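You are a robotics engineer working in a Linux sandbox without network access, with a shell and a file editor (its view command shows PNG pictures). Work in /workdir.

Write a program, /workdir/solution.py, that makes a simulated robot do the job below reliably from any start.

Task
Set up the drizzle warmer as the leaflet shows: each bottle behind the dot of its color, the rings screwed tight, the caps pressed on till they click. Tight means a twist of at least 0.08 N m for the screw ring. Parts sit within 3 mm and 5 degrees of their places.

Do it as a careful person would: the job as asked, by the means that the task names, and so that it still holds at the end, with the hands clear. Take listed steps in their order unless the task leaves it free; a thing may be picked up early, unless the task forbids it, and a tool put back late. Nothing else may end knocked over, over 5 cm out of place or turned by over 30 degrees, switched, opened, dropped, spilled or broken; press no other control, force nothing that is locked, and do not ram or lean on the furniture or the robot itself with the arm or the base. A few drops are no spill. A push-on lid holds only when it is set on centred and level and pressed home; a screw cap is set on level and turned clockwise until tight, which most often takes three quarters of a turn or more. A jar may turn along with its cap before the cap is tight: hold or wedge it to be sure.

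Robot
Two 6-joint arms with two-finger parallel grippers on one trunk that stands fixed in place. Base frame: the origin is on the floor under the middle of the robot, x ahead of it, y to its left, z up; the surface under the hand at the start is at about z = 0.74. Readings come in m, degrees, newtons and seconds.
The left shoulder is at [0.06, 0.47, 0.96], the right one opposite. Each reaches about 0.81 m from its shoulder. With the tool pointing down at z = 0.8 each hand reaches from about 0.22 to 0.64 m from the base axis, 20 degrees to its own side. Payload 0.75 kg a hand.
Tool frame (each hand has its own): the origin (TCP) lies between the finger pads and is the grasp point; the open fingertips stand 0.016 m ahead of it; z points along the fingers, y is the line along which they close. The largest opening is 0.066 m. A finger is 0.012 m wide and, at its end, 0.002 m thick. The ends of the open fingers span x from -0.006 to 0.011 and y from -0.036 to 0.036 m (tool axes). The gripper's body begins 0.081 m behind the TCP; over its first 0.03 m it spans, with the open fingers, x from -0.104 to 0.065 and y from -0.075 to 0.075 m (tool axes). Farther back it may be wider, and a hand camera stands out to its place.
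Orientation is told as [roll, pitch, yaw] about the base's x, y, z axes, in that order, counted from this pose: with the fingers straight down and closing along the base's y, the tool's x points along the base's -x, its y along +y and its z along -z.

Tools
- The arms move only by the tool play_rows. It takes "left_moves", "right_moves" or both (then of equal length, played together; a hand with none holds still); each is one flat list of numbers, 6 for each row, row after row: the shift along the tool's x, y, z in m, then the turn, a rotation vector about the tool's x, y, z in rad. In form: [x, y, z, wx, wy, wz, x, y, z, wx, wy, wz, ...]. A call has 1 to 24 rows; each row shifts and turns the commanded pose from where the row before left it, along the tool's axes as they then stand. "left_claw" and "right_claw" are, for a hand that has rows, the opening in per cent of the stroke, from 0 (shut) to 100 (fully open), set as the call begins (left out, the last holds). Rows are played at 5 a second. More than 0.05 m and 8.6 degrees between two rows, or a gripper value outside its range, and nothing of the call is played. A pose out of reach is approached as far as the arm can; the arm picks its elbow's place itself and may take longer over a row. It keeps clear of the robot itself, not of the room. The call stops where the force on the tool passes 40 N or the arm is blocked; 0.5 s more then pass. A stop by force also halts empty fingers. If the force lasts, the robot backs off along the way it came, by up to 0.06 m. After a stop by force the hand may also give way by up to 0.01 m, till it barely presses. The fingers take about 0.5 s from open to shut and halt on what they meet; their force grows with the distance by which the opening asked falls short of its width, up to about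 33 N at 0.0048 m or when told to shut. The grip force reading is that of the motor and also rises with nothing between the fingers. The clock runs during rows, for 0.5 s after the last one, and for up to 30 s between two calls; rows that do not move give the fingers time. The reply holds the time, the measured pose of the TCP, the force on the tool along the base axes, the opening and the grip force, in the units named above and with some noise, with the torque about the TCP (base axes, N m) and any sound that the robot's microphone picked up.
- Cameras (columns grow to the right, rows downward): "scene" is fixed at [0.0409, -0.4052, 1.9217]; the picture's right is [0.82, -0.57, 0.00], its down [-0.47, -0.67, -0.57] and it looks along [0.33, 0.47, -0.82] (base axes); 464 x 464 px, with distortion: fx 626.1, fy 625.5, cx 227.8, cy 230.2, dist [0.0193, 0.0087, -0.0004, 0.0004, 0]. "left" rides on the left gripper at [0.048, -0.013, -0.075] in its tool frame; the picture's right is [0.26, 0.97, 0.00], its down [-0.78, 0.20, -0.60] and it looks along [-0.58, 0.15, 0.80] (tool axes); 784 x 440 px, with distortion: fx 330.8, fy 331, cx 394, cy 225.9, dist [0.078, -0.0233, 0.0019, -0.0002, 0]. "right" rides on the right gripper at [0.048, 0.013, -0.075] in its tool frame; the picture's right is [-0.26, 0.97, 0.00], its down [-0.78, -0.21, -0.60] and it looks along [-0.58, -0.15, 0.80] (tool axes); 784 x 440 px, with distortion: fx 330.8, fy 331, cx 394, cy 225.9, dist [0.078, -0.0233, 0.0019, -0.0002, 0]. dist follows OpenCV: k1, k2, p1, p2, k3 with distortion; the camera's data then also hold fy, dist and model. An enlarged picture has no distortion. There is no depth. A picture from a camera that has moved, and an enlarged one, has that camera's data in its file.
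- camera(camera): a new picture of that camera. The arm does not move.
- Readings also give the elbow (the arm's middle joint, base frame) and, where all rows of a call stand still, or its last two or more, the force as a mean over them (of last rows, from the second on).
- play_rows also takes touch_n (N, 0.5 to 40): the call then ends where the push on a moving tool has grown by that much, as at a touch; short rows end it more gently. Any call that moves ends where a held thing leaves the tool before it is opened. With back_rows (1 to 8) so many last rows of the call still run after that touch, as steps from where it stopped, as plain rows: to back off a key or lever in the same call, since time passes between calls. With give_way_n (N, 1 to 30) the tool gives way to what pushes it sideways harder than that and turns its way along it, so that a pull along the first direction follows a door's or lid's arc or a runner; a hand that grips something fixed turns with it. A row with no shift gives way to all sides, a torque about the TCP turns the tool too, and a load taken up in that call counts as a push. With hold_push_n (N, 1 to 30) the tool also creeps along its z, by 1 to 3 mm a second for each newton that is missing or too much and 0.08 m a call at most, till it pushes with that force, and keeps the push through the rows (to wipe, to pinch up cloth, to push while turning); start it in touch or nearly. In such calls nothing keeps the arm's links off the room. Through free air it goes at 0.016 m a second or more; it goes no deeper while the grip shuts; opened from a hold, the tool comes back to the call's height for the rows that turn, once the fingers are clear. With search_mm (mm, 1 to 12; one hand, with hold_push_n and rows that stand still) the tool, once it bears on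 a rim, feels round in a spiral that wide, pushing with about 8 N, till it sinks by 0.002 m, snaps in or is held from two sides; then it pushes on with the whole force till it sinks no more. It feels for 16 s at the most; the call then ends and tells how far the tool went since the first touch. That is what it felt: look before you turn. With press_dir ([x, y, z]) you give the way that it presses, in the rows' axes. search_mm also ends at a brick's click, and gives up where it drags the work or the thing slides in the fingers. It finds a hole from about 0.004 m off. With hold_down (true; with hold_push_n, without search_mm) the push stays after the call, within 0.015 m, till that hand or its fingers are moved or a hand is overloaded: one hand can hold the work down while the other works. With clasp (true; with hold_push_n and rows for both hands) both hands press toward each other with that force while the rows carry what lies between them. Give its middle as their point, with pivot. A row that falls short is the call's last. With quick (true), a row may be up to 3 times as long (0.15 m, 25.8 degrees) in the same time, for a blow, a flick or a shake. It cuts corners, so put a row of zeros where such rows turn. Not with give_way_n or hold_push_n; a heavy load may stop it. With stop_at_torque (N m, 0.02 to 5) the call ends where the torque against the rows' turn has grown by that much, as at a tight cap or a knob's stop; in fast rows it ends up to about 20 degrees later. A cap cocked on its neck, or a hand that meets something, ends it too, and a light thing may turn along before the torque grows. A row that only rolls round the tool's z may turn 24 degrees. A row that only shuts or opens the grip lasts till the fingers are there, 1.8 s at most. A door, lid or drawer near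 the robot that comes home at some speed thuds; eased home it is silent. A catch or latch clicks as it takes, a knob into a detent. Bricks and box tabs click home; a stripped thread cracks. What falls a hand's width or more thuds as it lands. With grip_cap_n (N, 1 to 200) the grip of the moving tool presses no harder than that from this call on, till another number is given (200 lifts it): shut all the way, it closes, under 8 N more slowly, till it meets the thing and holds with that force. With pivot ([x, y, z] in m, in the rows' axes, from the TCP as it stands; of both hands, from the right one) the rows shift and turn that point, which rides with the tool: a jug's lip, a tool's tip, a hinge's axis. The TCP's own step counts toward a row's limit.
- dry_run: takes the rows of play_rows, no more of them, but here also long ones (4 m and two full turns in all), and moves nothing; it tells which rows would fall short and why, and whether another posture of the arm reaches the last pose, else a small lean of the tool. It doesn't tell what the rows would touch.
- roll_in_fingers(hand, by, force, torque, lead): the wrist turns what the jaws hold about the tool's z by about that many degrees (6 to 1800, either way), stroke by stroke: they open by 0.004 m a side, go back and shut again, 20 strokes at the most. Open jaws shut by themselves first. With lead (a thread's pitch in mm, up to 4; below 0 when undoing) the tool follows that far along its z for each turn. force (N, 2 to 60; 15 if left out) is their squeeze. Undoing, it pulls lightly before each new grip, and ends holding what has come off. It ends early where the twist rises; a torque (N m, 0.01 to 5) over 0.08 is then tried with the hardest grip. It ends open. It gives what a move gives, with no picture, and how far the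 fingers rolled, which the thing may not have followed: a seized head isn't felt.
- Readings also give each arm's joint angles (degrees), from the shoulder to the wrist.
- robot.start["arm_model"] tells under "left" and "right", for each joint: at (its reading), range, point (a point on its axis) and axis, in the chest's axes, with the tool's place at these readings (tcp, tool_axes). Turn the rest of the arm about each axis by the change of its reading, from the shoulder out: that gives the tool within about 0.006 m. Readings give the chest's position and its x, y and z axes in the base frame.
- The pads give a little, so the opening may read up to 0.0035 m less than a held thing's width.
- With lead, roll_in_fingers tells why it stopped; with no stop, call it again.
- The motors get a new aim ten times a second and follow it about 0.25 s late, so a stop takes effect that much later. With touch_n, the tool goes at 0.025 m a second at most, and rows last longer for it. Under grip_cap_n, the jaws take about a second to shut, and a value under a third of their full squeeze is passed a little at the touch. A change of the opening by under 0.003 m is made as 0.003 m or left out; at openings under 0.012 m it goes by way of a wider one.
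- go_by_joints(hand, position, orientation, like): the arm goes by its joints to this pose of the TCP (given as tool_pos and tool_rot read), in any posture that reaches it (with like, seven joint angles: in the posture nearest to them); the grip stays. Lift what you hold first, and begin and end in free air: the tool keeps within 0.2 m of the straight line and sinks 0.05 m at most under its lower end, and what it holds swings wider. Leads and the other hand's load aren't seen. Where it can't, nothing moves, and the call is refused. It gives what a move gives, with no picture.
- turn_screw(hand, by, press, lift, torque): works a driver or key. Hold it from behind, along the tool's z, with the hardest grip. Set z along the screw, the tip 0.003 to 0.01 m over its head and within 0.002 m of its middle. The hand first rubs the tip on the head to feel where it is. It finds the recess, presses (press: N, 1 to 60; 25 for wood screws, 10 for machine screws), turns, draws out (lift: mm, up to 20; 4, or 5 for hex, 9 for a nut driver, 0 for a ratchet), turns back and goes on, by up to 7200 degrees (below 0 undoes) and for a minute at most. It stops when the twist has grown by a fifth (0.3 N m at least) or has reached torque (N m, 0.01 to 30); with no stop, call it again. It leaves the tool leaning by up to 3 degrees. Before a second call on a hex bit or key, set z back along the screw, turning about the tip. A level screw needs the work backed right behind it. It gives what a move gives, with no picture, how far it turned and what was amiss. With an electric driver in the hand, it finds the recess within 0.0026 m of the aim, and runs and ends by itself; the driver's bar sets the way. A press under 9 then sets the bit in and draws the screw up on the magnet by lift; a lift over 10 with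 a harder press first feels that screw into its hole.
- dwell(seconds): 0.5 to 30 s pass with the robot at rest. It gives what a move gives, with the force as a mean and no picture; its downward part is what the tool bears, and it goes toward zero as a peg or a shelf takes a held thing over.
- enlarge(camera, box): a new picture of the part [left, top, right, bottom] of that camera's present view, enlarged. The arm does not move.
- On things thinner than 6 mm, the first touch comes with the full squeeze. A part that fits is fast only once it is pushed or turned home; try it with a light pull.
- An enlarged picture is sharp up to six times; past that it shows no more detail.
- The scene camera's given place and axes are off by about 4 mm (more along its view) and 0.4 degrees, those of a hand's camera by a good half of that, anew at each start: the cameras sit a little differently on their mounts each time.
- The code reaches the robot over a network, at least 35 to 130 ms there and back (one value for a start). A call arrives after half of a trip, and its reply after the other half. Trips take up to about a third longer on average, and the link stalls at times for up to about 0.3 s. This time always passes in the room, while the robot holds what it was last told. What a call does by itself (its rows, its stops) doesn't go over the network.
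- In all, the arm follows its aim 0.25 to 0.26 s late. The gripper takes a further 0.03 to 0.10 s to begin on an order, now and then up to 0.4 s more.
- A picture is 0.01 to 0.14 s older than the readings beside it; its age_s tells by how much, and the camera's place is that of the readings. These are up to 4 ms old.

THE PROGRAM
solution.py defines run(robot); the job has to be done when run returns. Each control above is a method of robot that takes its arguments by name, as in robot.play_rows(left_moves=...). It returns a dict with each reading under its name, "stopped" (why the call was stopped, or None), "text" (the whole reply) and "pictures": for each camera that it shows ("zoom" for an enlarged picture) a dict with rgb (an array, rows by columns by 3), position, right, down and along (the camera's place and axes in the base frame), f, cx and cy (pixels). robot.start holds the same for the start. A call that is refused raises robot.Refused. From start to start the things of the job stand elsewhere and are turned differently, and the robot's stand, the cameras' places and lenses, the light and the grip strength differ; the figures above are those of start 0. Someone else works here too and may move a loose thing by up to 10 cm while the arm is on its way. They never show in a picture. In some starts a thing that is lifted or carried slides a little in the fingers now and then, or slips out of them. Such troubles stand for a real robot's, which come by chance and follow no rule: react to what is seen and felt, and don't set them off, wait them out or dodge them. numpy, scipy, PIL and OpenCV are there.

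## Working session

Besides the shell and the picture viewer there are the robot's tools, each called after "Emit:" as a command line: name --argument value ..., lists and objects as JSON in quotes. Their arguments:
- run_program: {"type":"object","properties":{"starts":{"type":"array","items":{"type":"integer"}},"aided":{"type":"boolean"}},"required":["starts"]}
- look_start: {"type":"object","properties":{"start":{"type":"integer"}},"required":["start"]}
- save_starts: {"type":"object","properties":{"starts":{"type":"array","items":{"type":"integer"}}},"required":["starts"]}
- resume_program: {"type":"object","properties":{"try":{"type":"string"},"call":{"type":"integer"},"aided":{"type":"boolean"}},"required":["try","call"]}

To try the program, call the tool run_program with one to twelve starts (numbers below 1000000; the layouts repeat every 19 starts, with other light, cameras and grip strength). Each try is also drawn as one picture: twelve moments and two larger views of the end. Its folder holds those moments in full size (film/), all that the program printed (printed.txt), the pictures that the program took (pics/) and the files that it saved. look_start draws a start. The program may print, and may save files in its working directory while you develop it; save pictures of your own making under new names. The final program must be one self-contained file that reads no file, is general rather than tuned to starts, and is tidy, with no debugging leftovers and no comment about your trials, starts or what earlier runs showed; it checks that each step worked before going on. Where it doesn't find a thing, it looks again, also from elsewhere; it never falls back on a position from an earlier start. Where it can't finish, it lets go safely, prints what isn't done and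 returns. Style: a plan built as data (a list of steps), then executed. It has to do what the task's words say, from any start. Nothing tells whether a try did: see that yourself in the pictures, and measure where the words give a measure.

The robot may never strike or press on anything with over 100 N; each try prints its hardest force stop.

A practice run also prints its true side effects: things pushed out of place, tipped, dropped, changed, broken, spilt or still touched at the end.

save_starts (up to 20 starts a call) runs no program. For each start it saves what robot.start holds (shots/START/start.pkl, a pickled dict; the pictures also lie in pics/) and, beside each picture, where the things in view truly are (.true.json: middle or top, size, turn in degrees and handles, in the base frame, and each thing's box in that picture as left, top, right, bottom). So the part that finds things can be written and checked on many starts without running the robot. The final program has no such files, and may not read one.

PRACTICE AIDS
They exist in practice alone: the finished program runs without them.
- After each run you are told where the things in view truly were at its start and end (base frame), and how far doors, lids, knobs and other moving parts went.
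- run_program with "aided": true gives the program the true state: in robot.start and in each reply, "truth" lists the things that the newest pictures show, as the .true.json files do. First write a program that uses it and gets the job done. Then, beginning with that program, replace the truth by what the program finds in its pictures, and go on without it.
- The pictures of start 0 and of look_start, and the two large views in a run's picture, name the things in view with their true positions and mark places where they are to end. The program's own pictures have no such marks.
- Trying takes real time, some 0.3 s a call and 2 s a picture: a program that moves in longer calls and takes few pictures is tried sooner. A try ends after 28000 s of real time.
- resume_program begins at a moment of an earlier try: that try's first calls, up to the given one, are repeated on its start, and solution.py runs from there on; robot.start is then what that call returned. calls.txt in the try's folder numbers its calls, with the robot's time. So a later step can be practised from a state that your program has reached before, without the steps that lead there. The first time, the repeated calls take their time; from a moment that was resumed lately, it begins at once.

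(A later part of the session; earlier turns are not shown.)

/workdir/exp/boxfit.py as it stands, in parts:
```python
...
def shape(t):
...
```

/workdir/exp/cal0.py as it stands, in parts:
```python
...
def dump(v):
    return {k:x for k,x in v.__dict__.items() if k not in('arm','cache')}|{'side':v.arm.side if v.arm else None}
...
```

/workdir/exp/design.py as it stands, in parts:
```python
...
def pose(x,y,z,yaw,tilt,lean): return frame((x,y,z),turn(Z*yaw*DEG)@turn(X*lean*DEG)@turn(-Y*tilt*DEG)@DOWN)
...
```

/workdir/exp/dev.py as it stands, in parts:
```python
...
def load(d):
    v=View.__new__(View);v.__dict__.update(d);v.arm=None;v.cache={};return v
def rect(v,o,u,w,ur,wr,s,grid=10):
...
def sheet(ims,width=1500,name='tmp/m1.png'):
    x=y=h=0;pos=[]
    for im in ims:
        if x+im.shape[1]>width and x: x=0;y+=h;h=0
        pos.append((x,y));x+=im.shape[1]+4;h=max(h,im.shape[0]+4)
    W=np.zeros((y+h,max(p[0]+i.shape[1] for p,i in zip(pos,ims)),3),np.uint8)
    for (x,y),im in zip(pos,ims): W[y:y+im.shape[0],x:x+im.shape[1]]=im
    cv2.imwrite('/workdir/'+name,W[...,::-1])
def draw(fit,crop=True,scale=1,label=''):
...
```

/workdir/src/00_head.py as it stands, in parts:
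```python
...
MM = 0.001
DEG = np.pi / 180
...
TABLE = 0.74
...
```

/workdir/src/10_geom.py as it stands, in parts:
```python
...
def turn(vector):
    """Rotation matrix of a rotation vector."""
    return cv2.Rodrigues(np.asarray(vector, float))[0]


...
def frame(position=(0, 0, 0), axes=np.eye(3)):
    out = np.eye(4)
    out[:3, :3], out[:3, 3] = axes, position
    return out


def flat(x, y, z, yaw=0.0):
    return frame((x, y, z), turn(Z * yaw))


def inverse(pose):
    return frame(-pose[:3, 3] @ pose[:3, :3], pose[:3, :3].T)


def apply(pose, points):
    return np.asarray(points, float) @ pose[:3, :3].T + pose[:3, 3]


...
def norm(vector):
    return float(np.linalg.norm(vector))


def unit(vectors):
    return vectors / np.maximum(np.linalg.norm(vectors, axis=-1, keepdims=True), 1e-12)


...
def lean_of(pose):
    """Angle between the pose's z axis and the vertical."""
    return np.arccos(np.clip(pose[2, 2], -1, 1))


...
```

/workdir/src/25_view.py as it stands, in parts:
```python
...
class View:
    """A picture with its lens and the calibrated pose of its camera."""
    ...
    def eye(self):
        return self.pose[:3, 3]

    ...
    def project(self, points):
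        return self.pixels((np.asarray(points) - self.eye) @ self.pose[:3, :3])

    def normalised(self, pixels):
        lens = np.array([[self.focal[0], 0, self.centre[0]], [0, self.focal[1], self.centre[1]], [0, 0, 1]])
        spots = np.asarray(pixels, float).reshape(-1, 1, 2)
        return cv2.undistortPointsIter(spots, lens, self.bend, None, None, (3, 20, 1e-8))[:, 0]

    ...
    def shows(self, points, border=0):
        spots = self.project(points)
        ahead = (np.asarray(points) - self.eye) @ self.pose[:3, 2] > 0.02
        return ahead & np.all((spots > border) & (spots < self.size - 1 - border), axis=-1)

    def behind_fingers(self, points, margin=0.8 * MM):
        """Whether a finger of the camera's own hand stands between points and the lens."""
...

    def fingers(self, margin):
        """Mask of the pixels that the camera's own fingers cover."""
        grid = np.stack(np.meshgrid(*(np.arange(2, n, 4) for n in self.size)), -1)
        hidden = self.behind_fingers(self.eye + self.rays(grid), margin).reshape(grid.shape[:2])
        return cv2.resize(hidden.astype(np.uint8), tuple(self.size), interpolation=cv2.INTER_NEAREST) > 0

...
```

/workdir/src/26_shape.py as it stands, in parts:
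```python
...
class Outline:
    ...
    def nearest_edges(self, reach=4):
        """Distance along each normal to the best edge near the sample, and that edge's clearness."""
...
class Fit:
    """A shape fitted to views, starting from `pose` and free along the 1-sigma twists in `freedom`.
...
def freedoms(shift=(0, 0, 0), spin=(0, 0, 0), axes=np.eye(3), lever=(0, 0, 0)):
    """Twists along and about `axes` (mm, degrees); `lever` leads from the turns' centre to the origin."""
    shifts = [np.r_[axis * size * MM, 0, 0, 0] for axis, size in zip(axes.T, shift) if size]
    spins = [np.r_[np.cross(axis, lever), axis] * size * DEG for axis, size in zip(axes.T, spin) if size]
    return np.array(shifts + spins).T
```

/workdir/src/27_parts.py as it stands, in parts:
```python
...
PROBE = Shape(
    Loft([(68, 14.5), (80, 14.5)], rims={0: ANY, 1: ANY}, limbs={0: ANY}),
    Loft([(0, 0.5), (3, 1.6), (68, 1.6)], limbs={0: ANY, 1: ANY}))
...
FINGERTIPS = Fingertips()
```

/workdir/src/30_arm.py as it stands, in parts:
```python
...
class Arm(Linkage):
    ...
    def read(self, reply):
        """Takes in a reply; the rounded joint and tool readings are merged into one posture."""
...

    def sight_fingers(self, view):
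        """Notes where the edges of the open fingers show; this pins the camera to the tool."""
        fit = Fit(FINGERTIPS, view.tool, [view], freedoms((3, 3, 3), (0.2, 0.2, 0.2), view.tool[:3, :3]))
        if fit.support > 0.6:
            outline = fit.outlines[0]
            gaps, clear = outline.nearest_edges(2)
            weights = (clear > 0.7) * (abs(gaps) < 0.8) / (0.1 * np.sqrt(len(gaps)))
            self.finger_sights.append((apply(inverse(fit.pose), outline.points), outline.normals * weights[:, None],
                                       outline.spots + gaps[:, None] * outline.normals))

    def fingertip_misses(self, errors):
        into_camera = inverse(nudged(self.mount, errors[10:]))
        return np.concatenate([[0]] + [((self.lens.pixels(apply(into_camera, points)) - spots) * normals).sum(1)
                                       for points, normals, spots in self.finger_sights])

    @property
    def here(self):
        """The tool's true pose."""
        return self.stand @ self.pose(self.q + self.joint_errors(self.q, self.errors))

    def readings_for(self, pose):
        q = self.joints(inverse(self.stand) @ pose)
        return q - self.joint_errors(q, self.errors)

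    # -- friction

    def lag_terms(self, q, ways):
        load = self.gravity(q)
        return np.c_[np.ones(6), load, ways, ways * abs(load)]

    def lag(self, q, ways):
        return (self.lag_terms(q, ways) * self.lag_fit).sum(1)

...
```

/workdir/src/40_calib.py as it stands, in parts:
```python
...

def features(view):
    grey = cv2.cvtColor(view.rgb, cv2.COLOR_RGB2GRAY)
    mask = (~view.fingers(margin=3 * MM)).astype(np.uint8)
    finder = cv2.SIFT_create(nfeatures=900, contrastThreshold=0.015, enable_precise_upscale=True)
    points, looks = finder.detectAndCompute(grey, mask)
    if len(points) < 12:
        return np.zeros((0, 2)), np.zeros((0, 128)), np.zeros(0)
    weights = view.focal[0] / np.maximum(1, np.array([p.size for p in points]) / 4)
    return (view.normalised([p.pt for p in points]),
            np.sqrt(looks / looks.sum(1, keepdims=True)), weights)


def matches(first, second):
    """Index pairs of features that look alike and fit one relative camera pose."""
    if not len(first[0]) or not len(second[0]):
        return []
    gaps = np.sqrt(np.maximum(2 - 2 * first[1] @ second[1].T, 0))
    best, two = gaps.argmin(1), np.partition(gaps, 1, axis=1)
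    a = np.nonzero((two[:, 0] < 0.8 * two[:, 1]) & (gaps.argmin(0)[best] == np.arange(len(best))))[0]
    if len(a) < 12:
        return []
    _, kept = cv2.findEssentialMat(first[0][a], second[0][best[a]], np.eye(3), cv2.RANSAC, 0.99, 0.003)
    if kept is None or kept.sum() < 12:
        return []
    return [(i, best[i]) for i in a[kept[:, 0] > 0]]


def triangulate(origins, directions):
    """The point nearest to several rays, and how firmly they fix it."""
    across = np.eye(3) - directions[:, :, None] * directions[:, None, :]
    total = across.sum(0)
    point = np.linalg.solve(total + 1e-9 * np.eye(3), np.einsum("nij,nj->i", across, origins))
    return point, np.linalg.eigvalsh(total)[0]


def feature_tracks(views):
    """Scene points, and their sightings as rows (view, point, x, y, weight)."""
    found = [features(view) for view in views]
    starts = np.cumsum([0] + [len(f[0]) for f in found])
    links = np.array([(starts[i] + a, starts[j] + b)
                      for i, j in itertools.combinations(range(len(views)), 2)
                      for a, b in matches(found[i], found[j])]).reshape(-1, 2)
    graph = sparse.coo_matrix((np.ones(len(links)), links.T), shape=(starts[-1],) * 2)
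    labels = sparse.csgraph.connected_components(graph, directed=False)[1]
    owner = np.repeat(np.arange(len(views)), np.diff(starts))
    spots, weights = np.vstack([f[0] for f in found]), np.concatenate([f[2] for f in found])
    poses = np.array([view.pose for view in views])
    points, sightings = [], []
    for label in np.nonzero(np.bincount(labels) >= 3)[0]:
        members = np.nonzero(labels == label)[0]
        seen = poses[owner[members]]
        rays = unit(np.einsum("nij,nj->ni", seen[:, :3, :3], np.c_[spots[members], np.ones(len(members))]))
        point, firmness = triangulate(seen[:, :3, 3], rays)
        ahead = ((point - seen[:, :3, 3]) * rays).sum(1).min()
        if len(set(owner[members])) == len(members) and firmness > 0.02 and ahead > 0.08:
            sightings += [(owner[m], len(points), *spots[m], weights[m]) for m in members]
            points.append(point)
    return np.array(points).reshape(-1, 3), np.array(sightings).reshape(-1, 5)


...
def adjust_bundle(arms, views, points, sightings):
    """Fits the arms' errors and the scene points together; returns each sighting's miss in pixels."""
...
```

View /workdir/runs/030_start15/film.png

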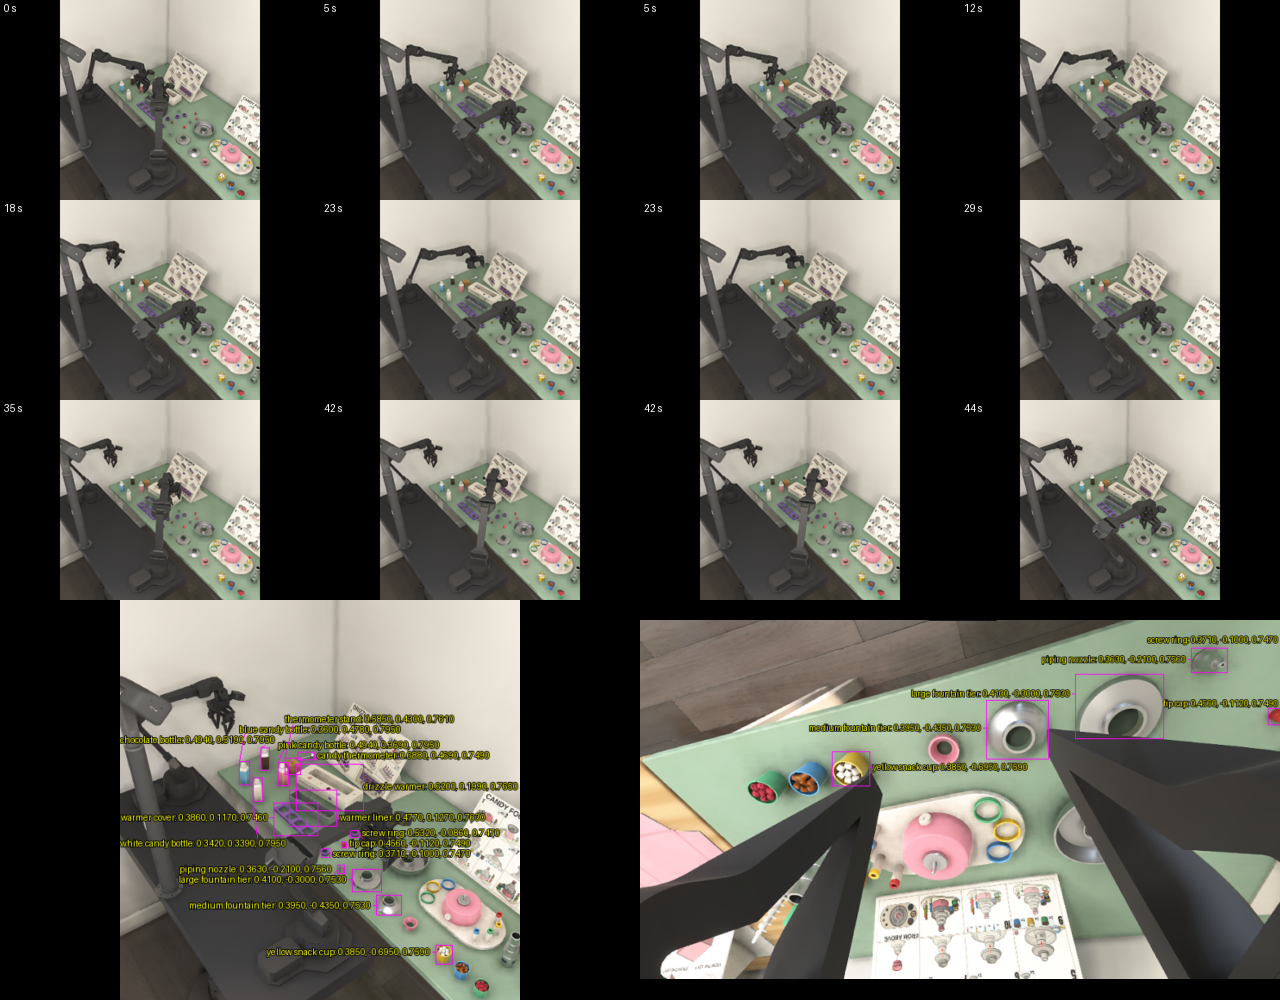

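```bash
cd /workdir && cat > exp/calall.py <<'E'
exec(open('/workdir/exp/dev.py').read())
import time
class Rb: pass
def raw(n):
    return pickle.load(open(glob.glob(f'/workdir/runs/0[23][089]_start{n}/log.pkl')[-1] if n>1 else f'/workdir/runs/028_start{n}/log.pkl','rb'))
def truths(D):
    T={}
    for l in D['log']:
        for t in l['r2']['truth']: T[t['name'],tuple(t['centre'])]=t
    return list(T.values())
def views(D,errs=None):
    r=Rb();r.start=D['start'];A={h:Arm(r,h) for h in('left','right')};V=[]
    if errs:
        for h in A: A[h].errors=errs[h]
    for l in D['log']:
        a=A[l['h']];a.read(l['r']);V.append(View(l['pic'],a))
    return A,V
if __name__=='__main__':
  for n in map(int,sys.argv[1:]):
    D=raw(n);A,V=views(D);t=time.time()
    for h,a in A.items():
        for v in [v for v in V if v.arm is a][::2]: a.sight_fingers(v)
    t0=time.time();P,S=feature_tracks(V);t1=time.time();m=adjust_bundle(list(A.values()),V,P,S)
    cnt=np.bincount(S[m<1,0].astype(int),minlength=len(V))
    print(n,len(P),len(S),'med %.2f in %.2f t %.1f %.1f %.1f'%(np.median(m),(m<1).mean(),t0-t,t1-t0,time.time()-t1),cnt)
    for h,a in A.items(): print('   ',h,a.errors[:6]/DEG,a.errors[10:13]/MM,len(a.finger_sights),'%.2f'%np.std(a.fingertip_misses(a.errors)))
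    good=np.bincount(S[:,1].astype(int),m>1.5)==0
    pickle.dump(dict(errs={h:a.errors for h,a in A.items()},poses=[v.pose for v in V],points=P[good]),open(f'tmp/cal_{n}.pkl','wb'))
E
export OMP_NUM_THREADS=1 OPENBLAS_NUM_THREADS=1; (python exp/calall.py 0 2 4 6 8 10 12 14 16 18 > tmp/c0.txt & python exp/calall.py 1 3 5 7 9 11 13 15 17 > tmp/c1.txt; wait); cat tmp/c0.txt tmp/c1.txt | cut -c1-150 | head -36
```

```text
0 141 527 med 0.23 in 0.74 t 0.6 10.8 2.2 [ 47   8  34  23  41  58  28   0   0  25  19  17   5   1   6   2  10   4   4  29  11  18]
    left [-0.99  0.15  0.32  2.67 -0.75  0.36] [-1.35  1.64 -1.71] 7 0.14
    right [-0.42 -0.18  0.33  1.18  0.01  1.40] [ 0.64 -1.85 -0.66] 4 0.12
2 84 282 med 0.23 in 0.71 t 0.5 10.7 2.2 [ 29  11  13  11   4  19  11   0   0   6  18  23  13   1   0   0   0   0   0  26   6   9]
    left [-0.34  0.66 -0.33  1.02  1.73 -0.61] [ 4.77 -1.02 -1.28] 7 2.38
    right [-1.27  0.37 -0.13  3.84  1.04  1.74] [ 0.50 -0.97  2.78] 4 0.11
4 280 1138 med 0.24 in 0.75 t 0.5 12.0 2.3 [  87    6  104   95   60   81   46    1    0   41   32   47   34    2   10   10   25   36   14   71   16  
    left [-0.74 -0.13  0.33  0.67 -1.26  0.04] [-0.63  1.27 -2.76] 7 0.18
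    right [-0.94 -0.15 -0.09  1.28  1.76  0.75] [-1.71 -0.56  0.14] 4 0.11
6 162 584 med 0.17 in 0.80 t 0.5 9.9 2.2 [ 67   7  29  50  44  47  43   2   0  35  26  24  11   0   0   1   2   3   1  54   3  18]
    left [ 0.74 -0.13  0.19 -1.89  1.07 -0.22] [-2.61 -0.42  0.20] 7 0.11
    right [ 1.28  0.07  0.20 -4.40  0.91 -0.77] [ 1.04 -3.03  0.46] 4 0.09
8 204 799 med 0.22 in 0.77 t 0.5 10.9 2.1 [ 89   8  45  63  39  71  49   3   0  38  17  22  18   5  11   0   3  41  20  49   9  17]
    left [ 0.30  0.23 -0.78 -1.02  1.46  2.09] [ 1.98 -1.04  0.60] 7 0.13
    right [ 1.16 -0.03 -0.48 -3.61  0.75  5.28] [ 1.27  0.51 -4.02] 4 0.11
10 263 1095 med 0.21 in 0.80 t 0.5 10.6 2.2 [  81   12   69   63   11   70   25    0    0   20   25   63   69    3   10   10   60   21   23  123   64 
    left [ 0.69 -0.10  0.00 -0.91  1.29 -1.74] [-1.83 -0.49 -1.76] 7 0.15
    right [ 0.18 -0.62  0.83 -0.32 -1.21 -1.38] [-3.17 -3.36  1.97] 4 0.17
12 222 890 med 0.22 in 0.76 t 0.5 10.5 2.2 [ 73   9  59  61  46  79  34   0   0  24  22  33  28   1  13  10  28  34  13  58  25  27]
    left [ 0.30  0.59 -0.35 -0.50  1.60 -2.42] [ 1.66  0.28 -3.43] 7 0.15
    right [-0.29 -0.77  0.44  1.36  0.38  0.83] [ 2.10 -0.24  1.24] 4 3.28
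14 195 814 med 0.21 in 0.72 t 0.4 9.6 2.1 [ 61   4  85  72  52  67  33   0   0  22  29  31  35   0   0   1   6   2   0  52  24  14]
    left [-0.88  0.55 -0.02  0.32 -1.28  2.20] [ 1.97  0.04 -1.59] 7 0.13
    right [-0.25  0.37 -0.49 -1.31  3.21 -0.52] [ 0.93 -0.68 -2.07] 4 0.14
16 203 874 med 0.25 in 0.73 t 0.5 7.2 2.1 [ 47  26  47  39  39  73  25   0   0  18  29  28  33   1  16   9  31  37   9  66  36  25]
    left [-1.27  0.35  0.18  3.50 -0.26 -2.34] [-1.65  2.08 -1.43] 7 0.13
    right [-0.43  0.26 -0.15  0.62  1.62  1.23] [-0.08 -0.61 -0.84] 4 0.15
18 235 1009 med 0.24 in 0.76 t 0.5 9.5 2.1 [ 86  27  95  33  50  74  41   0   0  42  41  46  48   3   5   3   5  15  12  77  22  38]
    left [-1.78  0.47 -0.19  4.67 -0.88 -1.24] [-0.90  2.81 -0.93] 7 0.17
    right [ 0.44  0.52 -0.64 -1.49  0.04 -1.44] [ 0.82  0.85  3.44] 4 0.13
1 216 861 med 0.22 in 0.78 t 0.5 10.0 2.2 [ 63  18  69  42  14  59  22   7   0   9  14  61  64   4   6   7  40  33  17  60  32  28]
    left [-0.95  0.68 -0.09  1.57 -0.28 -2.39] [-2.28  1.41  2.27] 7 0.13
    right [-0.11 -0.09  0.40 -0.35  1.00 -0.23] [ 0.32 -1.07 -1.24] 4 3.45
3 255 1103 med 0.23 in 0.76 t 0.5 9.4 2.3 [ 78  28  92  51  47  89  40   2   0  24  41  78  79   0   3   4  15  16   8  74  39  27]
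    left [-1.32  0.72 -0.21  4.30  0.64 -0.49] [ 0.73  2.07  2.01] 7 0.17
    right [ 0.42  0.79 -0.74 -0.48  0.35 -0.32] [-4.44  0.75  1.03] 4 0.13
```

```bash
cd /workdir && cat > tmp/a.py <<'E'
__name__='x';exec(open('/workdir/exp/calall.py').read())
ims=[]
gx,gy=np.meshgrid(np.arange(.1,1.0,.004),np.arange(.95,-.35,-.004));G=np.stack([gx,gy,gx*0+.739],-1)
for n in range(19):
    D=raw(n);C=pickle.load(open(f'tmp/cal_{n}.pkl','rb'));A,V=views(D,C['errs']);S=[]
    for v in V:
        uv=v.project(G).astype(np.float32);m=v.fingers(3*MM);ok=v.shows(G,2)&(cv2.remap(m.astype(np.uint8),uv,None,0)==0)
        im=cv2.remap(v.rgb,uv,None,1).astype(np.float32);im[~ok]=np.nan;S.append(im)
    im=np.nan_to_num(np.nanmedian(S,0)).astype(np.uint8)
    for y in(.6,.7,.8): im[int((.95-y)/.004),::4]=255
    for x in(.2,.8): im[::4,int((x-.1)/.004)]=255
    cv2.putText(im,str(n),(5,20),0,.6,(255,255,0),2);ims.append(im)
sheet(ims,1620)
E
python tmp/a.py 2>/dev/null
```

```text
(no output)
```

View /workdir/tmp/m1.png

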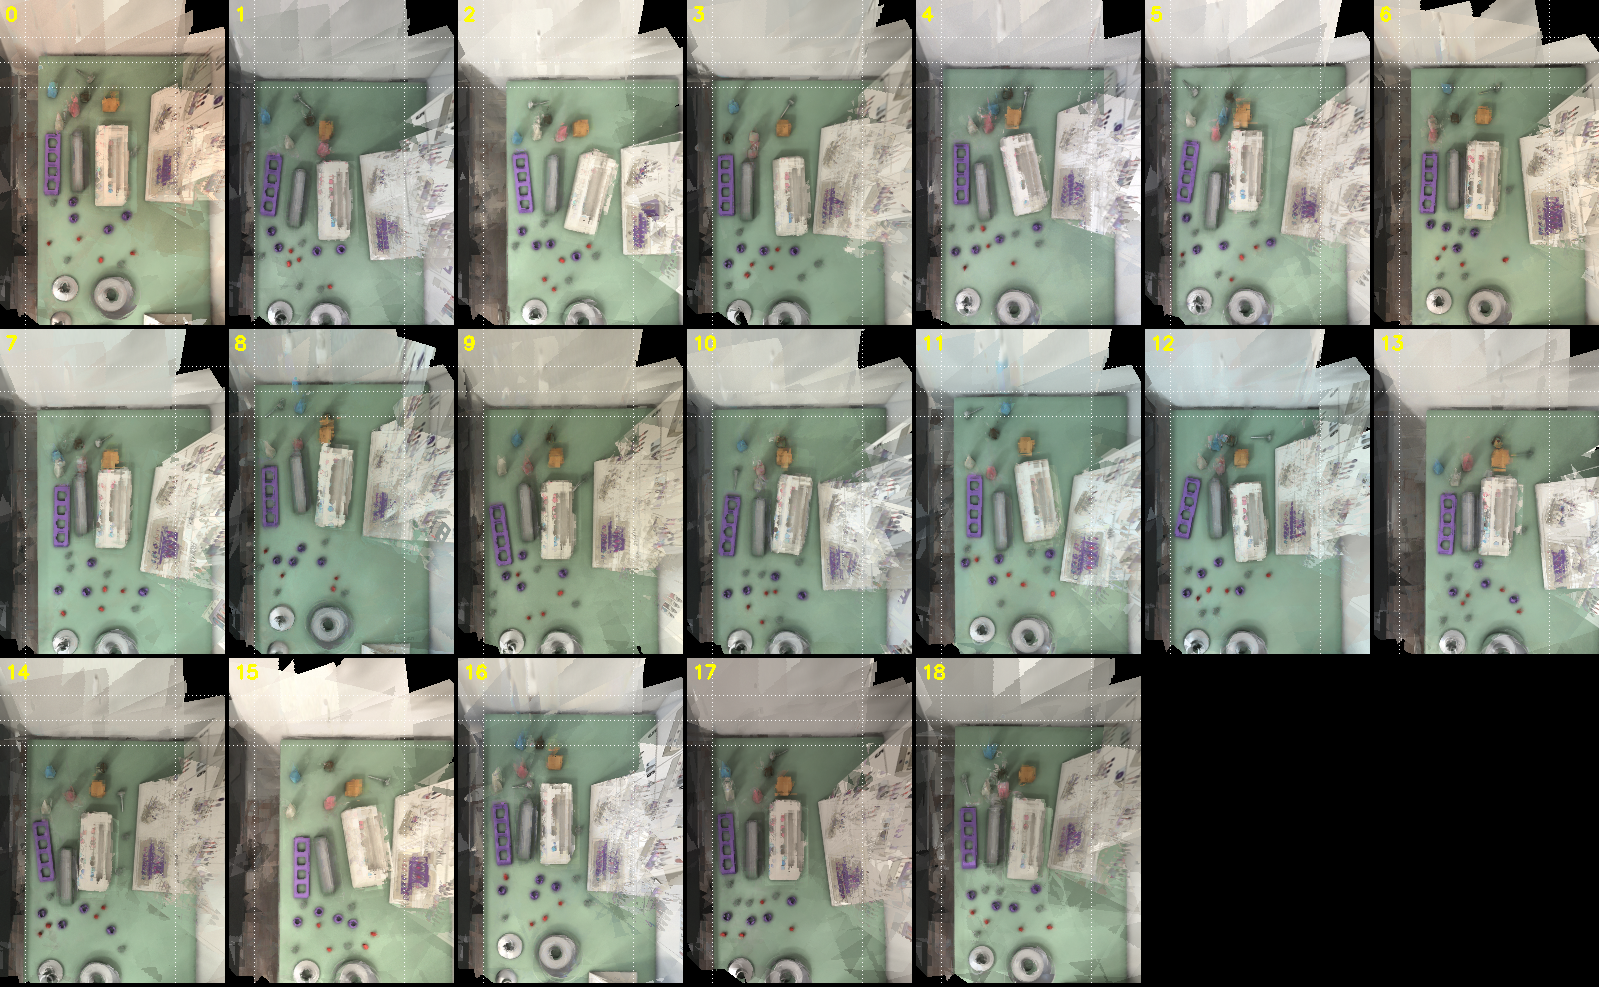

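```bash
cd /workdir && cat > tmp/a.py <<'E'
__name__='x';exec(open('/workdir/exp/calall.py').read())
box=np.array([(x,y,z) for x in(-120,-30) for y in(-35,35) for z in(-95,-145)])*MM
rail=np.array([(x,y,z) for x in(-31,28) for y in(-80,80) for z in(-72,-100)]+[(68,y,z) for y in(-25,25) for z in(-68,-95)])*MM
for n in range(19):
    D=raw(n);C=pickle.load(open(f'tmp/cal_{n}.pkl','rb'));A,V=views(D,C['errs'])
    print(n,*[(i,round(apply(V[i].tool,np.vstack([box,rail]))[:,1].max(),3).item(),D['log'][i]['r']['left_wrist_force']) for i in(7,9,13)])
E
python tmp/a.py 2>/dev/null
```

```text
0 (7, 0.728, [-17.4, -6.0, -7.1]) (9, 0.618, [-22.6, -1.9, -11.1]) (13, 0.637, [8.7, 1.6, 4.2])
1 (7, 0.671, [-20.8, -23.0, -3.5]) (9, 0.617, [-20.6, -1.4, -10.0]) (13, 0.636, [7.6, 1.3, 3.8])
2 (7, 0.674, [-23.8, -22.9, -6.1]) (9, 0.621, [-16.3, -0.7, -6.7]) (13, 0.635, [7.4, 1.8, 4.6])
3 (7, 0.677, [-19.8, -21.0, -4.8]) (9, 0.617, [-20.6, -2.1, -9.9]) (13, 0.639, [9.3, 2.4, 4.2])
4 (7, 0.718, [-18.9, -8.8, -6.9]) (9, 0.617, [-22.4, -1.6, -11.0]) (13, 0.635, [7.7, 2.3, 4.1])
5 (7, 0.725, [-17.2, -9.6, -5.1]) (9, 0.625, [-20.0, -2.0, -9.1]) (13, 0.637, [9.1, 1.8, 3.6])
6 (7, 0.723, [-18.6, -10.0, -6.4]) (9, 0.625, [-22.7, -1.5, -11.6]) (13, 0.634, [8.0, 2.7, 4.0])
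7 (7, 0.673, [-21.7, -24.5, -4.2]) (9, 0.626, [-21.2, -2.3, -9.9]) (13, 0.635, [8.5, 1.9, 3.9])
8 (7, 0.732, [-14.9, -4.8, -6.0]) (9, 0.622, [-19.3, -0.8, -8.0]) (13, 0.635, [7.3, 1.9, 2.4])
9 (7, 0.676, [-21.3, -23.2, -4.1]) (9, 0.625, [-20.5, -1.1, -8.8]) (13, 0.637, [7.5, 2.1, 3.5])
10 (7, 0.677, [-21.9, -23.6, -4.7]) (9, 0.626, [-18.6, -1.5, -8.1]) (13, 0.637, [7.2, 2.4, 2.9])
11 (7, 0.724, [-16.8, -9.4, -6.2]) (9, 0.625, [-21.3, -1.4, -9.0]) (13, 0.638, [7.9, 1.2, 2.9])
12 (7, 0.675, [-20.7, -23.5, -5.4]) (9, 0.623, [-20.5, -1.5, -9.8]) (13, 0.635, [8.2, 1.5, 3.1])
13 (7, 0.67, [18.1, 4.6, 4.8]) (9, 0.616, [-20.7, -1.2, -10.1]) (13, 0.637, [6.9, 1.5, 3.5])
14 (7, 0.666, [-22.6, -25.5, -3.8]) (9, 0.616, [-21.7, -1.8, -9.6]) (13, 0.635, [9.3, 1.8, 4.7])
15 (7, 0.669, [18.9, 3.7, 4.6]) (9, 0.62, [-18.5, -1.3, -7.8]) (13, 0.635, [6.6, 2.0, 3.5])
16 (7, 0.726, [-16.0, -6.0, -5.5]) (9, 0.617, [-20.5, -1.4, -9.3]) (13, 0.638, [8.1, 2.7, 2.9])
17 (7, 0.679, [-21.2, -21.8, -5.7]) (9, 0.621, [-22.2, -1.7, -9.9]) (13, 0.641, [7.0, 2.6, 4.0])
18 (7, 0.723, [-16.7, -6.0, -5.2]) (9, 0.614, [-21.2, -1.4, -9.4]) (13, 0.639, [7.7, 1.7, 4.0])
```

```bash
cd /workdir
python - <<'E'
s=open('src/40_calib.py').read()
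a=s.index('def features(view):');b=s.index('def triangulate')
s=s[:a]+'''def features(view):
    """Places (normalised), descriptors and weights of the view's SIFT features."""
    if "features" not in view.cache:
        grey = cv2.cvtColor(view.rgb, cv2.COLOR_RGB2GRAY)
        finder = cv2.SIFT_create(nfeatures=900, contrastThreshold=0.015, enable_precise_upscale=True)
        points, looks = finder.detectAndCompute(grey, (~view.fingers).astype(np.uint8))
        if len(points) < 2:
            return np.zeros((0, 2)), np.zeros((0, 128)), np.zeros(0)
        view.cache["features"] = (view.normalised([p.pt for p in points]),
                                  np.sqrt(looks / looks.sum(1, keepdims=True)),
                                  view.focal[0] / np.maximum(1, np.array([p.size for p in points]) / 4))
    return view.cache["features"]


def matches(first, second, gate):
    """Index pairs of features that look alike and whose rays meet within the angle `gate`."""
    (spots, looks, _), (other_spots, other_looks, _) = features(first), features(second)
    if not len(spots) or not len(other_spots):
        return []
    base = unit(second.eye - first.eye)
    rays, other_rays = (unit(np.c_[s, np.ones(len(s))] @ v.pose[:3, :3].T).astype(np.float32)
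                        for s, v in ((spots, first), (other_spots, second)))
    meeting = abs(unit(np.cross(base, rays)).astype(np.float32) @ other_rays.T) < gate
    meeting &= (rays @ base + gate)[:, None] > other_rays @ base
    gaps = np.sqrt(np.maximum(2 - 2 * (looks @ other_looks.T) * meeting, 0))
    best, two = gaps.argmin(1), np.partition(gaps, 1, axis=1)
    a = np.nonzero((two[:, 0] < np.minimum(0.8 * two[:, 1], 0.5)) & (gaps.argmin(0)[best] == np.arange(len(best))))[0]
    if gate > DEG and len(a) >= 10:
        _, kept = cv2.findEssentialMat(spots[a], other_spots[best[a]], np.eye(3), cv2.RANSAC, 0.99, 0.003, 200)
        a = a[kept[:, 0] > 0] if kept is not None else []
    return [(i, best[i]) for i in a] if len(a) >= (10 if gate > DEG else 4) else []


'''+s[b:]
s=s.replace('def feature_tracks(views):','def feature_tracks(views, gate):').replace('matches(found[i], found[j])]).reshape(-1, 2)','matches(views[i], views[j], gate)], int).reshape(-1, 2)')
open('src/40_calib.py','w').write(s)
s=open('src/25_view.py').read()
a=s.index('    def fingers(self, margin):');b=s.index('    @property\n    def faint')
s=s[:a]+'''    @property
    def fingers(self):
        """Mask of the pixels that the camera's own fingers cover, or nearly."""
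        if "fingers" not in self.cache:
            grid = np.stack(np.meshgrid(*(np.arange(2, n, 4) for n in self.size)), -1)
            hidden = self.behind_fingers(self.eye + self.rays(grid), 2.5 * MM).reshape(grid.shape[:2])
            self.cache["fingers"] = cv2.resize(hidden.astype(np.uint8), tuple(self.size), interpolation=0) > 0
        return self.cache["fingers"]

'''+s[b:]
open('src/25_view.py','w').write(s)
s=open('src/30_arm.py').read()
a=s.index('    def sight_fingers');b=s.index('    def fingertip_misses')
s=s[:a]+'''    def sight_fingers(self, views):
        """Notes where the edges of the open fingers show; this pins the camera to the tool."""
        fits = [Fit(FINGERTIPS, v.tool, [v], freedoms((3, 3, 3), (0.2, 0.2, 0.2), v.tool[:3, :3])) for v in views]
        places = np.array([apply(inverse(fit.pose), view.eye) for fit, view in zip(fits, views)])
        for fit, place in zip(fits, places):
            if fit.support > 0.6 and norm(place - np.median(places, axis=0)) < 0.6 * MM:
                outline = fit.outlines[0]
                gaps, clear = outline.nearest_edges(2)
                weights = (clear > 0.7) * (abs(gaps) < 0.8) / (0.2 * np.sqrt(len(gaps)))
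                self.finger_sights.append((apply(inverse(fit.pose), outline.points),
                                           outline.normals * weights[:, None],
                                           outline.spots + gaps[:, None] * outline.normals))

'''+s[b:]
open('src/30_arm.py','w').write(s)
s=open('exp/calall.py').read()
a=s.index("    D=raw(n);A,V=views(D);t=")
s=s[:a]+'''    D=raw(n);A,V=views(D);t=time.time()
    for h,a in A.items(): a.sight_fingers([v for v in V if v.arm is a][:8])
    for gate in(8*DEG,.5*DEG):
        t0=time.time();P,S=feature_tracks(V,gate);t1=time.time();m=adjust_bundle(list(A.values()),V,P,S)
        cnt=np.bincount(S[m<1,0].astype(int),minlength=len(V))
        print(n,len(P),len(S),'med %.2f in %.2f t %.1f %.1f'%(np.median(m),(m<1).mean(),t1-t0,time.time()-t1),*cnt)
    for h,a in A.items(): print('   ',h,a.errors[:6]/DEG,a.errors[10:13]/MM,len(a.finger_sights),'%.2f'%np.std(a.fingertip_misses(a.errors)))
    good=np.bincount(S[:,1].astype(int),m>1.5)==0
    pickle.dump(dict(errs={h:a.errors for h,a in A.items()},poses=[v.pose for v in V],points=P[good],P=P,S=S),open(f'tmp/cal_{n}.pkl','wb'))
'''
s=s.replace("    return A,V\n","    return A,V[:7]+V[8:]\n")
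open('exp/calall.py','w').write(s)
E
export OMP_NUM_THREADS=1 OPENBLAS_NUM_THREADS=1; (python exp/calall.py 0 2 4 6 8 10 12 14 16 18 > tmp/c0.txt & python exp/calall.py 1 3 5 7 9 11 13 15 17 > tmp/c1.txt; wait); cat tmp/c0.txt tmp/c1.txt | cut -c1-150 | head -16; cat tmp/c[01].txt | awk 'NR%4==2{printf "%s:%s ",$1,$2} NR%4==3||NR%4==0{printf "(%s %s) ",$(NF-1),$NF}'
```

```text
0 212 817 med 0.23 in 0.72 t 5.1 2.2 54 22 47 32 42 63 38 0 30 35 24 21 6 11 7 25 29 14 36 23 27
0 324 1234 med 0.24 in 0.71 t 0.4 2.3 74 25 63 43 64 81 65 8 47 49 32 32 19 23 23 35 41 35 45 29 38
    left [-0.97  0.14  0.30  2.73 -0.82  0.23] [-1.36  1.80 -1.76] 8 0.07
    right [-0.56 -0.09  0.25  1.23 -0.06  1.14] [ 0.62 -1.66 -0.62] 8 0.05
2 146 495 med 0.21 in 0.74 t 4.6 2.2 40 18 16 16 17 31 26 0 13 24 30 19 1 19 9 4 8 3 46 10 16
2 281 1014 med 0.26 in 0.70 t 0.3 2.3 59 35 50 31 29 45 41 5 17 32 60 48 14 30 17 15 34 18 65 28 40
    left [-0.48 -0.19 -0.24  1.04  2.14 -0.01] [ 5.17 -1.96 -1.64] 7 0.10
    right [-0.99 -1.07  0.72  3.45  1.20  1.73] [ 0.61 -1.18  2.81] 8 0.06
4 328 1340 med 0.24 in 0.76 t 5.6 2.0 96 16 109 93 62 91 53 0 46 42 53 46 6 19 15 38 54 21 80 30 46
4 444 1719 med 0.25 in 0.74 t 0.4 2.2 108 34 113 103 84 102 62 7 68 72 64 56 21 31 21 48 60 43 69 38 65
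    left [-0.82 -0.05  0.29  0.74 -1.34 -0.06] [-0.62  1.42 -2.79] 8 0.09
    right [-1.08 -0.25  0.01  1.30  1.76  0.61] [-1.80 -0.54  0.08] 8 0.06
6 226 860 med 0.20 in 0.75 t 4.6 2.0 81 21 45 50 41 67 54 0 36 35 37 23 4 10 4 11 16 8 56 20 27
6 340 1295 med 0.21 in 0.77 t 0.3 2.3 120 38 57 68 63 108 68 3 59 59 57 29 12 19 8 25 31 31 76 36 34
    left [ 0.61 -0.19  0.21 -1.86  1.11 -0.29] [-2.59 -0.35  0.19] 8 0.06
    right [ 1.34  0.20  0.41 -4.34  0.92 -0.61] [ 1.15 -3.21  0.49] 8 0.05
0:324 (8 0.07) (8 0.05) 2:281 (7 0.10) (8 0.06) 4:444 (8 0.09) (8 0.06) 6:340 (8 0.06) (8 0.05) 8:430 (8 0.07) (8 0.06) 10:483 (8 0.08) (8 0.07) 12:462 (8 0.08) (7 0.06) 14:437 (8 0.07) (8 0.06) 16:392 (8 0.07) (8 0.07) 18:469 (8 0.08) (8 0.08) 1:403 (8 0.06) (7 0.07) 3:501 (8 0.09) (8 0.06) 5:532 (8 0.09) (8 0.07) 7:396 (8 0.08) (8 0.08) 9:421 (8 0.07) (8 0.09) 11:491 (8 0.08) (8 0.06) 13:357 (8 0.07) (7 0.07) 15:396 (8 0.06) (7 0.07) 17:383 (8 0.07) (8 0.06) 
```

```bash
cd /workdir && cat > src/45_map.py <<'E'
# ---------------------------------------------------------------------------------------------
# Maps of the table, pieced together from many views
# ---------------------------------------------------------------------------------------------

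class Grid:
    """Square cells over a patch of the table; rows run along y, columns along x."""

    def __init__(self, low, high, cell):
        self.low, self.cell = np.array(low[:2], float), cell
        self.size = np.ceil((np.array(high[:2]) - self.low) / (8 * cell)).astype(int) * 8
        self.shape = tuple(self.size[::-1])

    def points(self, height, stride=1):
        x, y = (low + (np.arange(0, n, stride) + (stride - 1) / 2) * self.cell for low, n in zip(self.low, self.size))
        return np.stack(np.broadcast_arrays(x, y[:, None], height), -1)

    def place(self, row, column):
        return np.array([*(self.low + np.array([column, row]) * self.cell), TABLE])

    def cells(self, points):
        """Row and column of points, clipped to the grid."""
        index = np.clip(np.rint((points[..., :2] - self.low) / self.cell).astype(int), 0, self.size - 1)
        return index[..., 1], index[..., 0]

    def warp(self, view, image, height):
        """An image of the view laid on a level plane, and how well the view sees each cell."""
        coarse = self.points(height, 4)
        away = view.eye - coarse
        span = np.linalg.norm(away, axis=-1)
        weight = np.clip(3 * away[..., 2] / span - 1.5, 0, 1) * np.minimum(view.focal[0] / span / 1000, 2) ** 2
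        spots, weight = (cv2.resize(a.astype(np.float32), tuple(self.size))
                         for a in (view.project(coarse), weight * view.shows(coarse, 6)))
        clear = cv2.remap((~view.fingers).astype(np.uint8), spots, None, cv2.INTER_NEAREST)
        return cv2.remap(image, spots, None, cv2.INTER_LINEAR), weight * cv2.erode(clear, np.ones((5, 5)))


def log_colours(view):
    if "log" not in view.cache:
        view.cache["log"] = np.log(cv2.GaussianBlur(view.rgb.astype(np.float32), (0, 0), 0.8) + 12)
    return view.cache["log"]


def edge_field(views, grid, height):
    """Edges that lie at this height in all views, as complex numbers: clearness and doubled direction."""
    field, total = np.zeros(grid.shape, np.complex64), np.full(grid.shape, 0.3, np.float32)
    add = np.ones((1, 3), np.float32)
    for view in views:
        image, weight = grid.warp(view, log_colours(view), height)
        dx, dy = (cv2.Sobel(image, cv2.CV_32F, i, 1 - i, scale=0.125 * MM / grid.cell) for i in (1, 0))
        xx, xy, yy = (cv2.transform(product, add) for product in (dx * dx, dx * dy, dy * dy))
        power = xx + yy
        sharp = weight * power / (cv2.dilate(power, np.ones((5, 5))) + 1e-9) / (power + (1.5 * view.faint) ** 2)
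        field += (xx - yy) * sharp + 2j * (xy * sharp)
        total += weight
    return field / total
E
cat > tmp/a.py <<'E'
__name__='x';exec(open('/workdir/exp/calall.py').read())
n=int(sys.argv[1]);D=raw(n);C=pickle.load(open(f'tmp/cal_{n}.pkl','rb'));A,V=views(D,C['errs'])
g=Grid((.2,-.3),(.75,.7),1.25*MM);ims=[]
for h in(0.002,.014,.033,.049):
    t=time.time();F=edge_field(V,g,.738+h);print(time.time()-t)
    hsv=np.stack([(np.angle(F)/2/np.pi%1*180),np.full(F.shape,200),np.clip(abs(F)*400,0,255)],-1).astype(np.uint8);ims.append(cv2.cvtColor(hsv,cv2.COLOR_HSV2RGB)[::-1])
sheet(ims,1900)
E
python tmp/a.py 3
```

```text
0.9815053939819336
0.2265641689300537
0.22293305397033691
0.21776342391967773
```

View /workdir/tmp/m1.png

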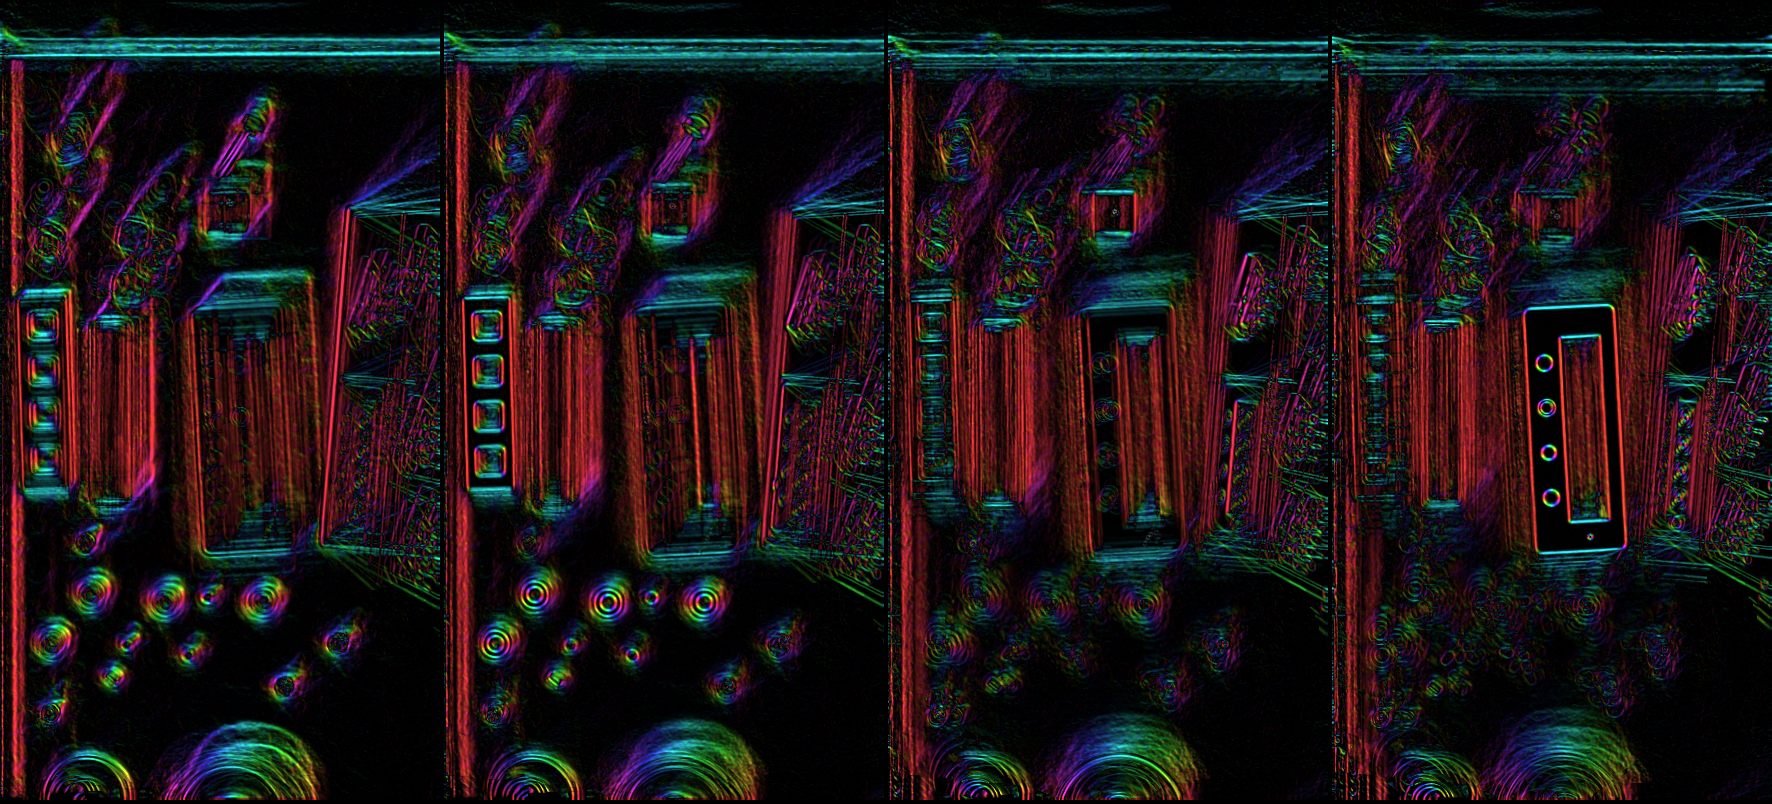

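```bash
cd /workdir
cat > tmp/a.py <<'E'
exec(open('/workdir/exp/dev.py').read())
L=pickle.load(open('runs/014_start0/log.pkl','rb'));print(L.keys())
V=[load(L[k]) for k in L if k.startswith('th')]
best=None
for yaw in range(0,360,30):
    P=flat(.43,.65,.74,yaw*DEG)@frame((-.0394,0,.001),turn(Y*79.5*DEG))
    f=Fit(PROBE,P,V,freedoms((4,4,1),(1,1,12),lever=P[:3,3]-[.43,.65,.74]))
    if best is None or f.support>best.support: best=f
print(best.pose,lean_of(best.pose)/DEG,best.support);pickle.dump(best.pose,open('tmp/th.pkl','wb'))
sheet(draw(best,scale=1.3),1700)
E
python tmp/a.py
```

```text
dict_keys(['capa0', 'capa1', 'capa2', 'capb0', 'capb1', 'capb2', 'noz0', 'noz1', 'noz2', 'ring1', 'ring2', 'la0', 'la1', 'la2', 'lb0', 'lb1', 'ca0', 'ca1', 'cb0', 'cb1', 'wa0', 'wa1', 'wb0', 'wb1', 'hole0', 'hole1', 'pink0', 'pink1', 'pink2', 'ptop0', 'ptop1', 'ptop2', 'choc0', 'choc1', 'choc2', 'white0', 'white1', 'white2', 'th0', 'th1', 'th2'])
[[ 0.15  0.58  0.80  0.40]
 [-0.10  0.81 -0.57  0.67]
 [-0.98  0.00  0.18  0.74]
 [ 0.00  0.00  0.00  1.00]] 79.6479796034187 0.6221915163862047
```

View /workdir/tmp/m1.png

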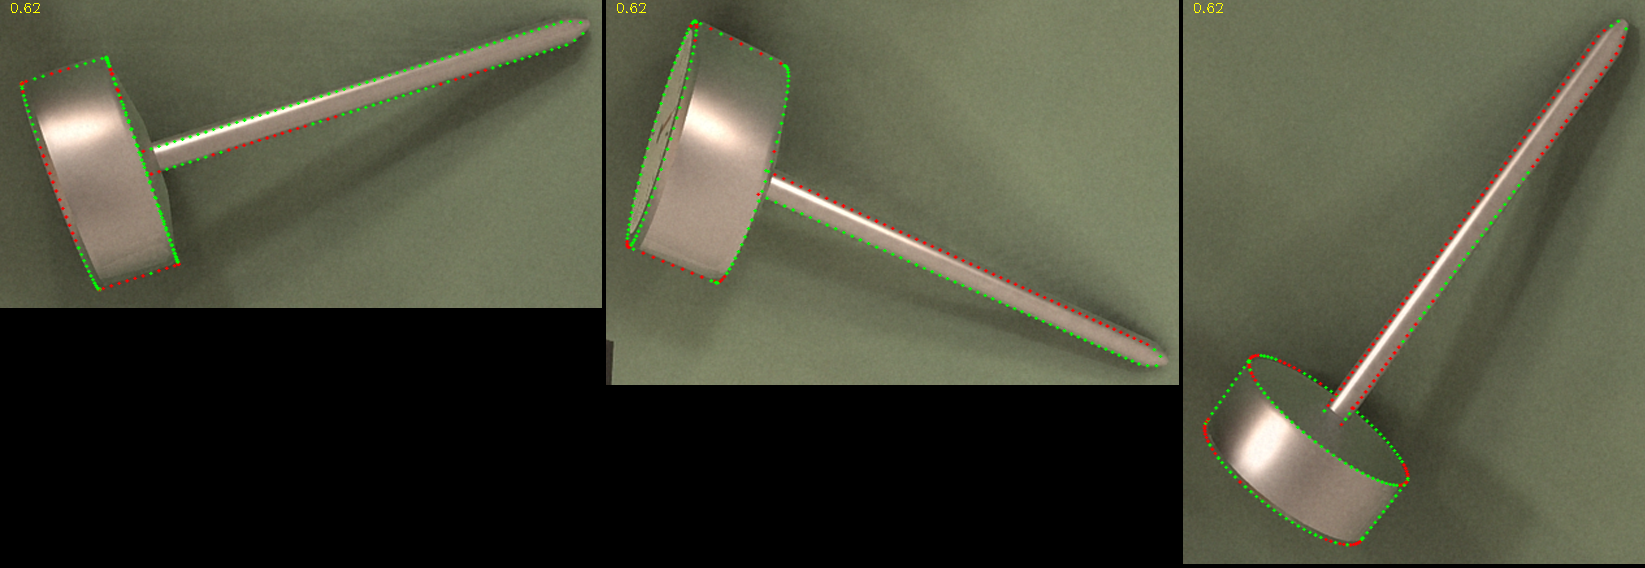

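```bash
cd /workdir && cat > tmp/a.py <<'E'
exec(open('/workdir/exp/dev.py').read())
L=pickle.load(open('runs/014_start0/log.pkl','rb'));P=pickle.load(open('tmp/th.pkl','rb'))
ims=[]
for k in('th0','th1'):
    v=load(L[k]);u=P[:3,2];w=unit(np.cross(u,v.eye-apply(P,[0,0,.04])));ims.append(rect(v,P[:3,3],u,w,(-5,85),(-17,17),9,5))
W=flat(.5464,.2806,.7395,-90.2*DEG)
for k in('hole0','hole1'):
    v=load(L[k]);ims.append(rect(v,apply(W,[.135,0,.05]),W[:3,0],W[:3,1],(-8,8),(-8,8),18,2))
sheet(ims,1700)
E
python tmp/a.py
```

```text
(no output)
```

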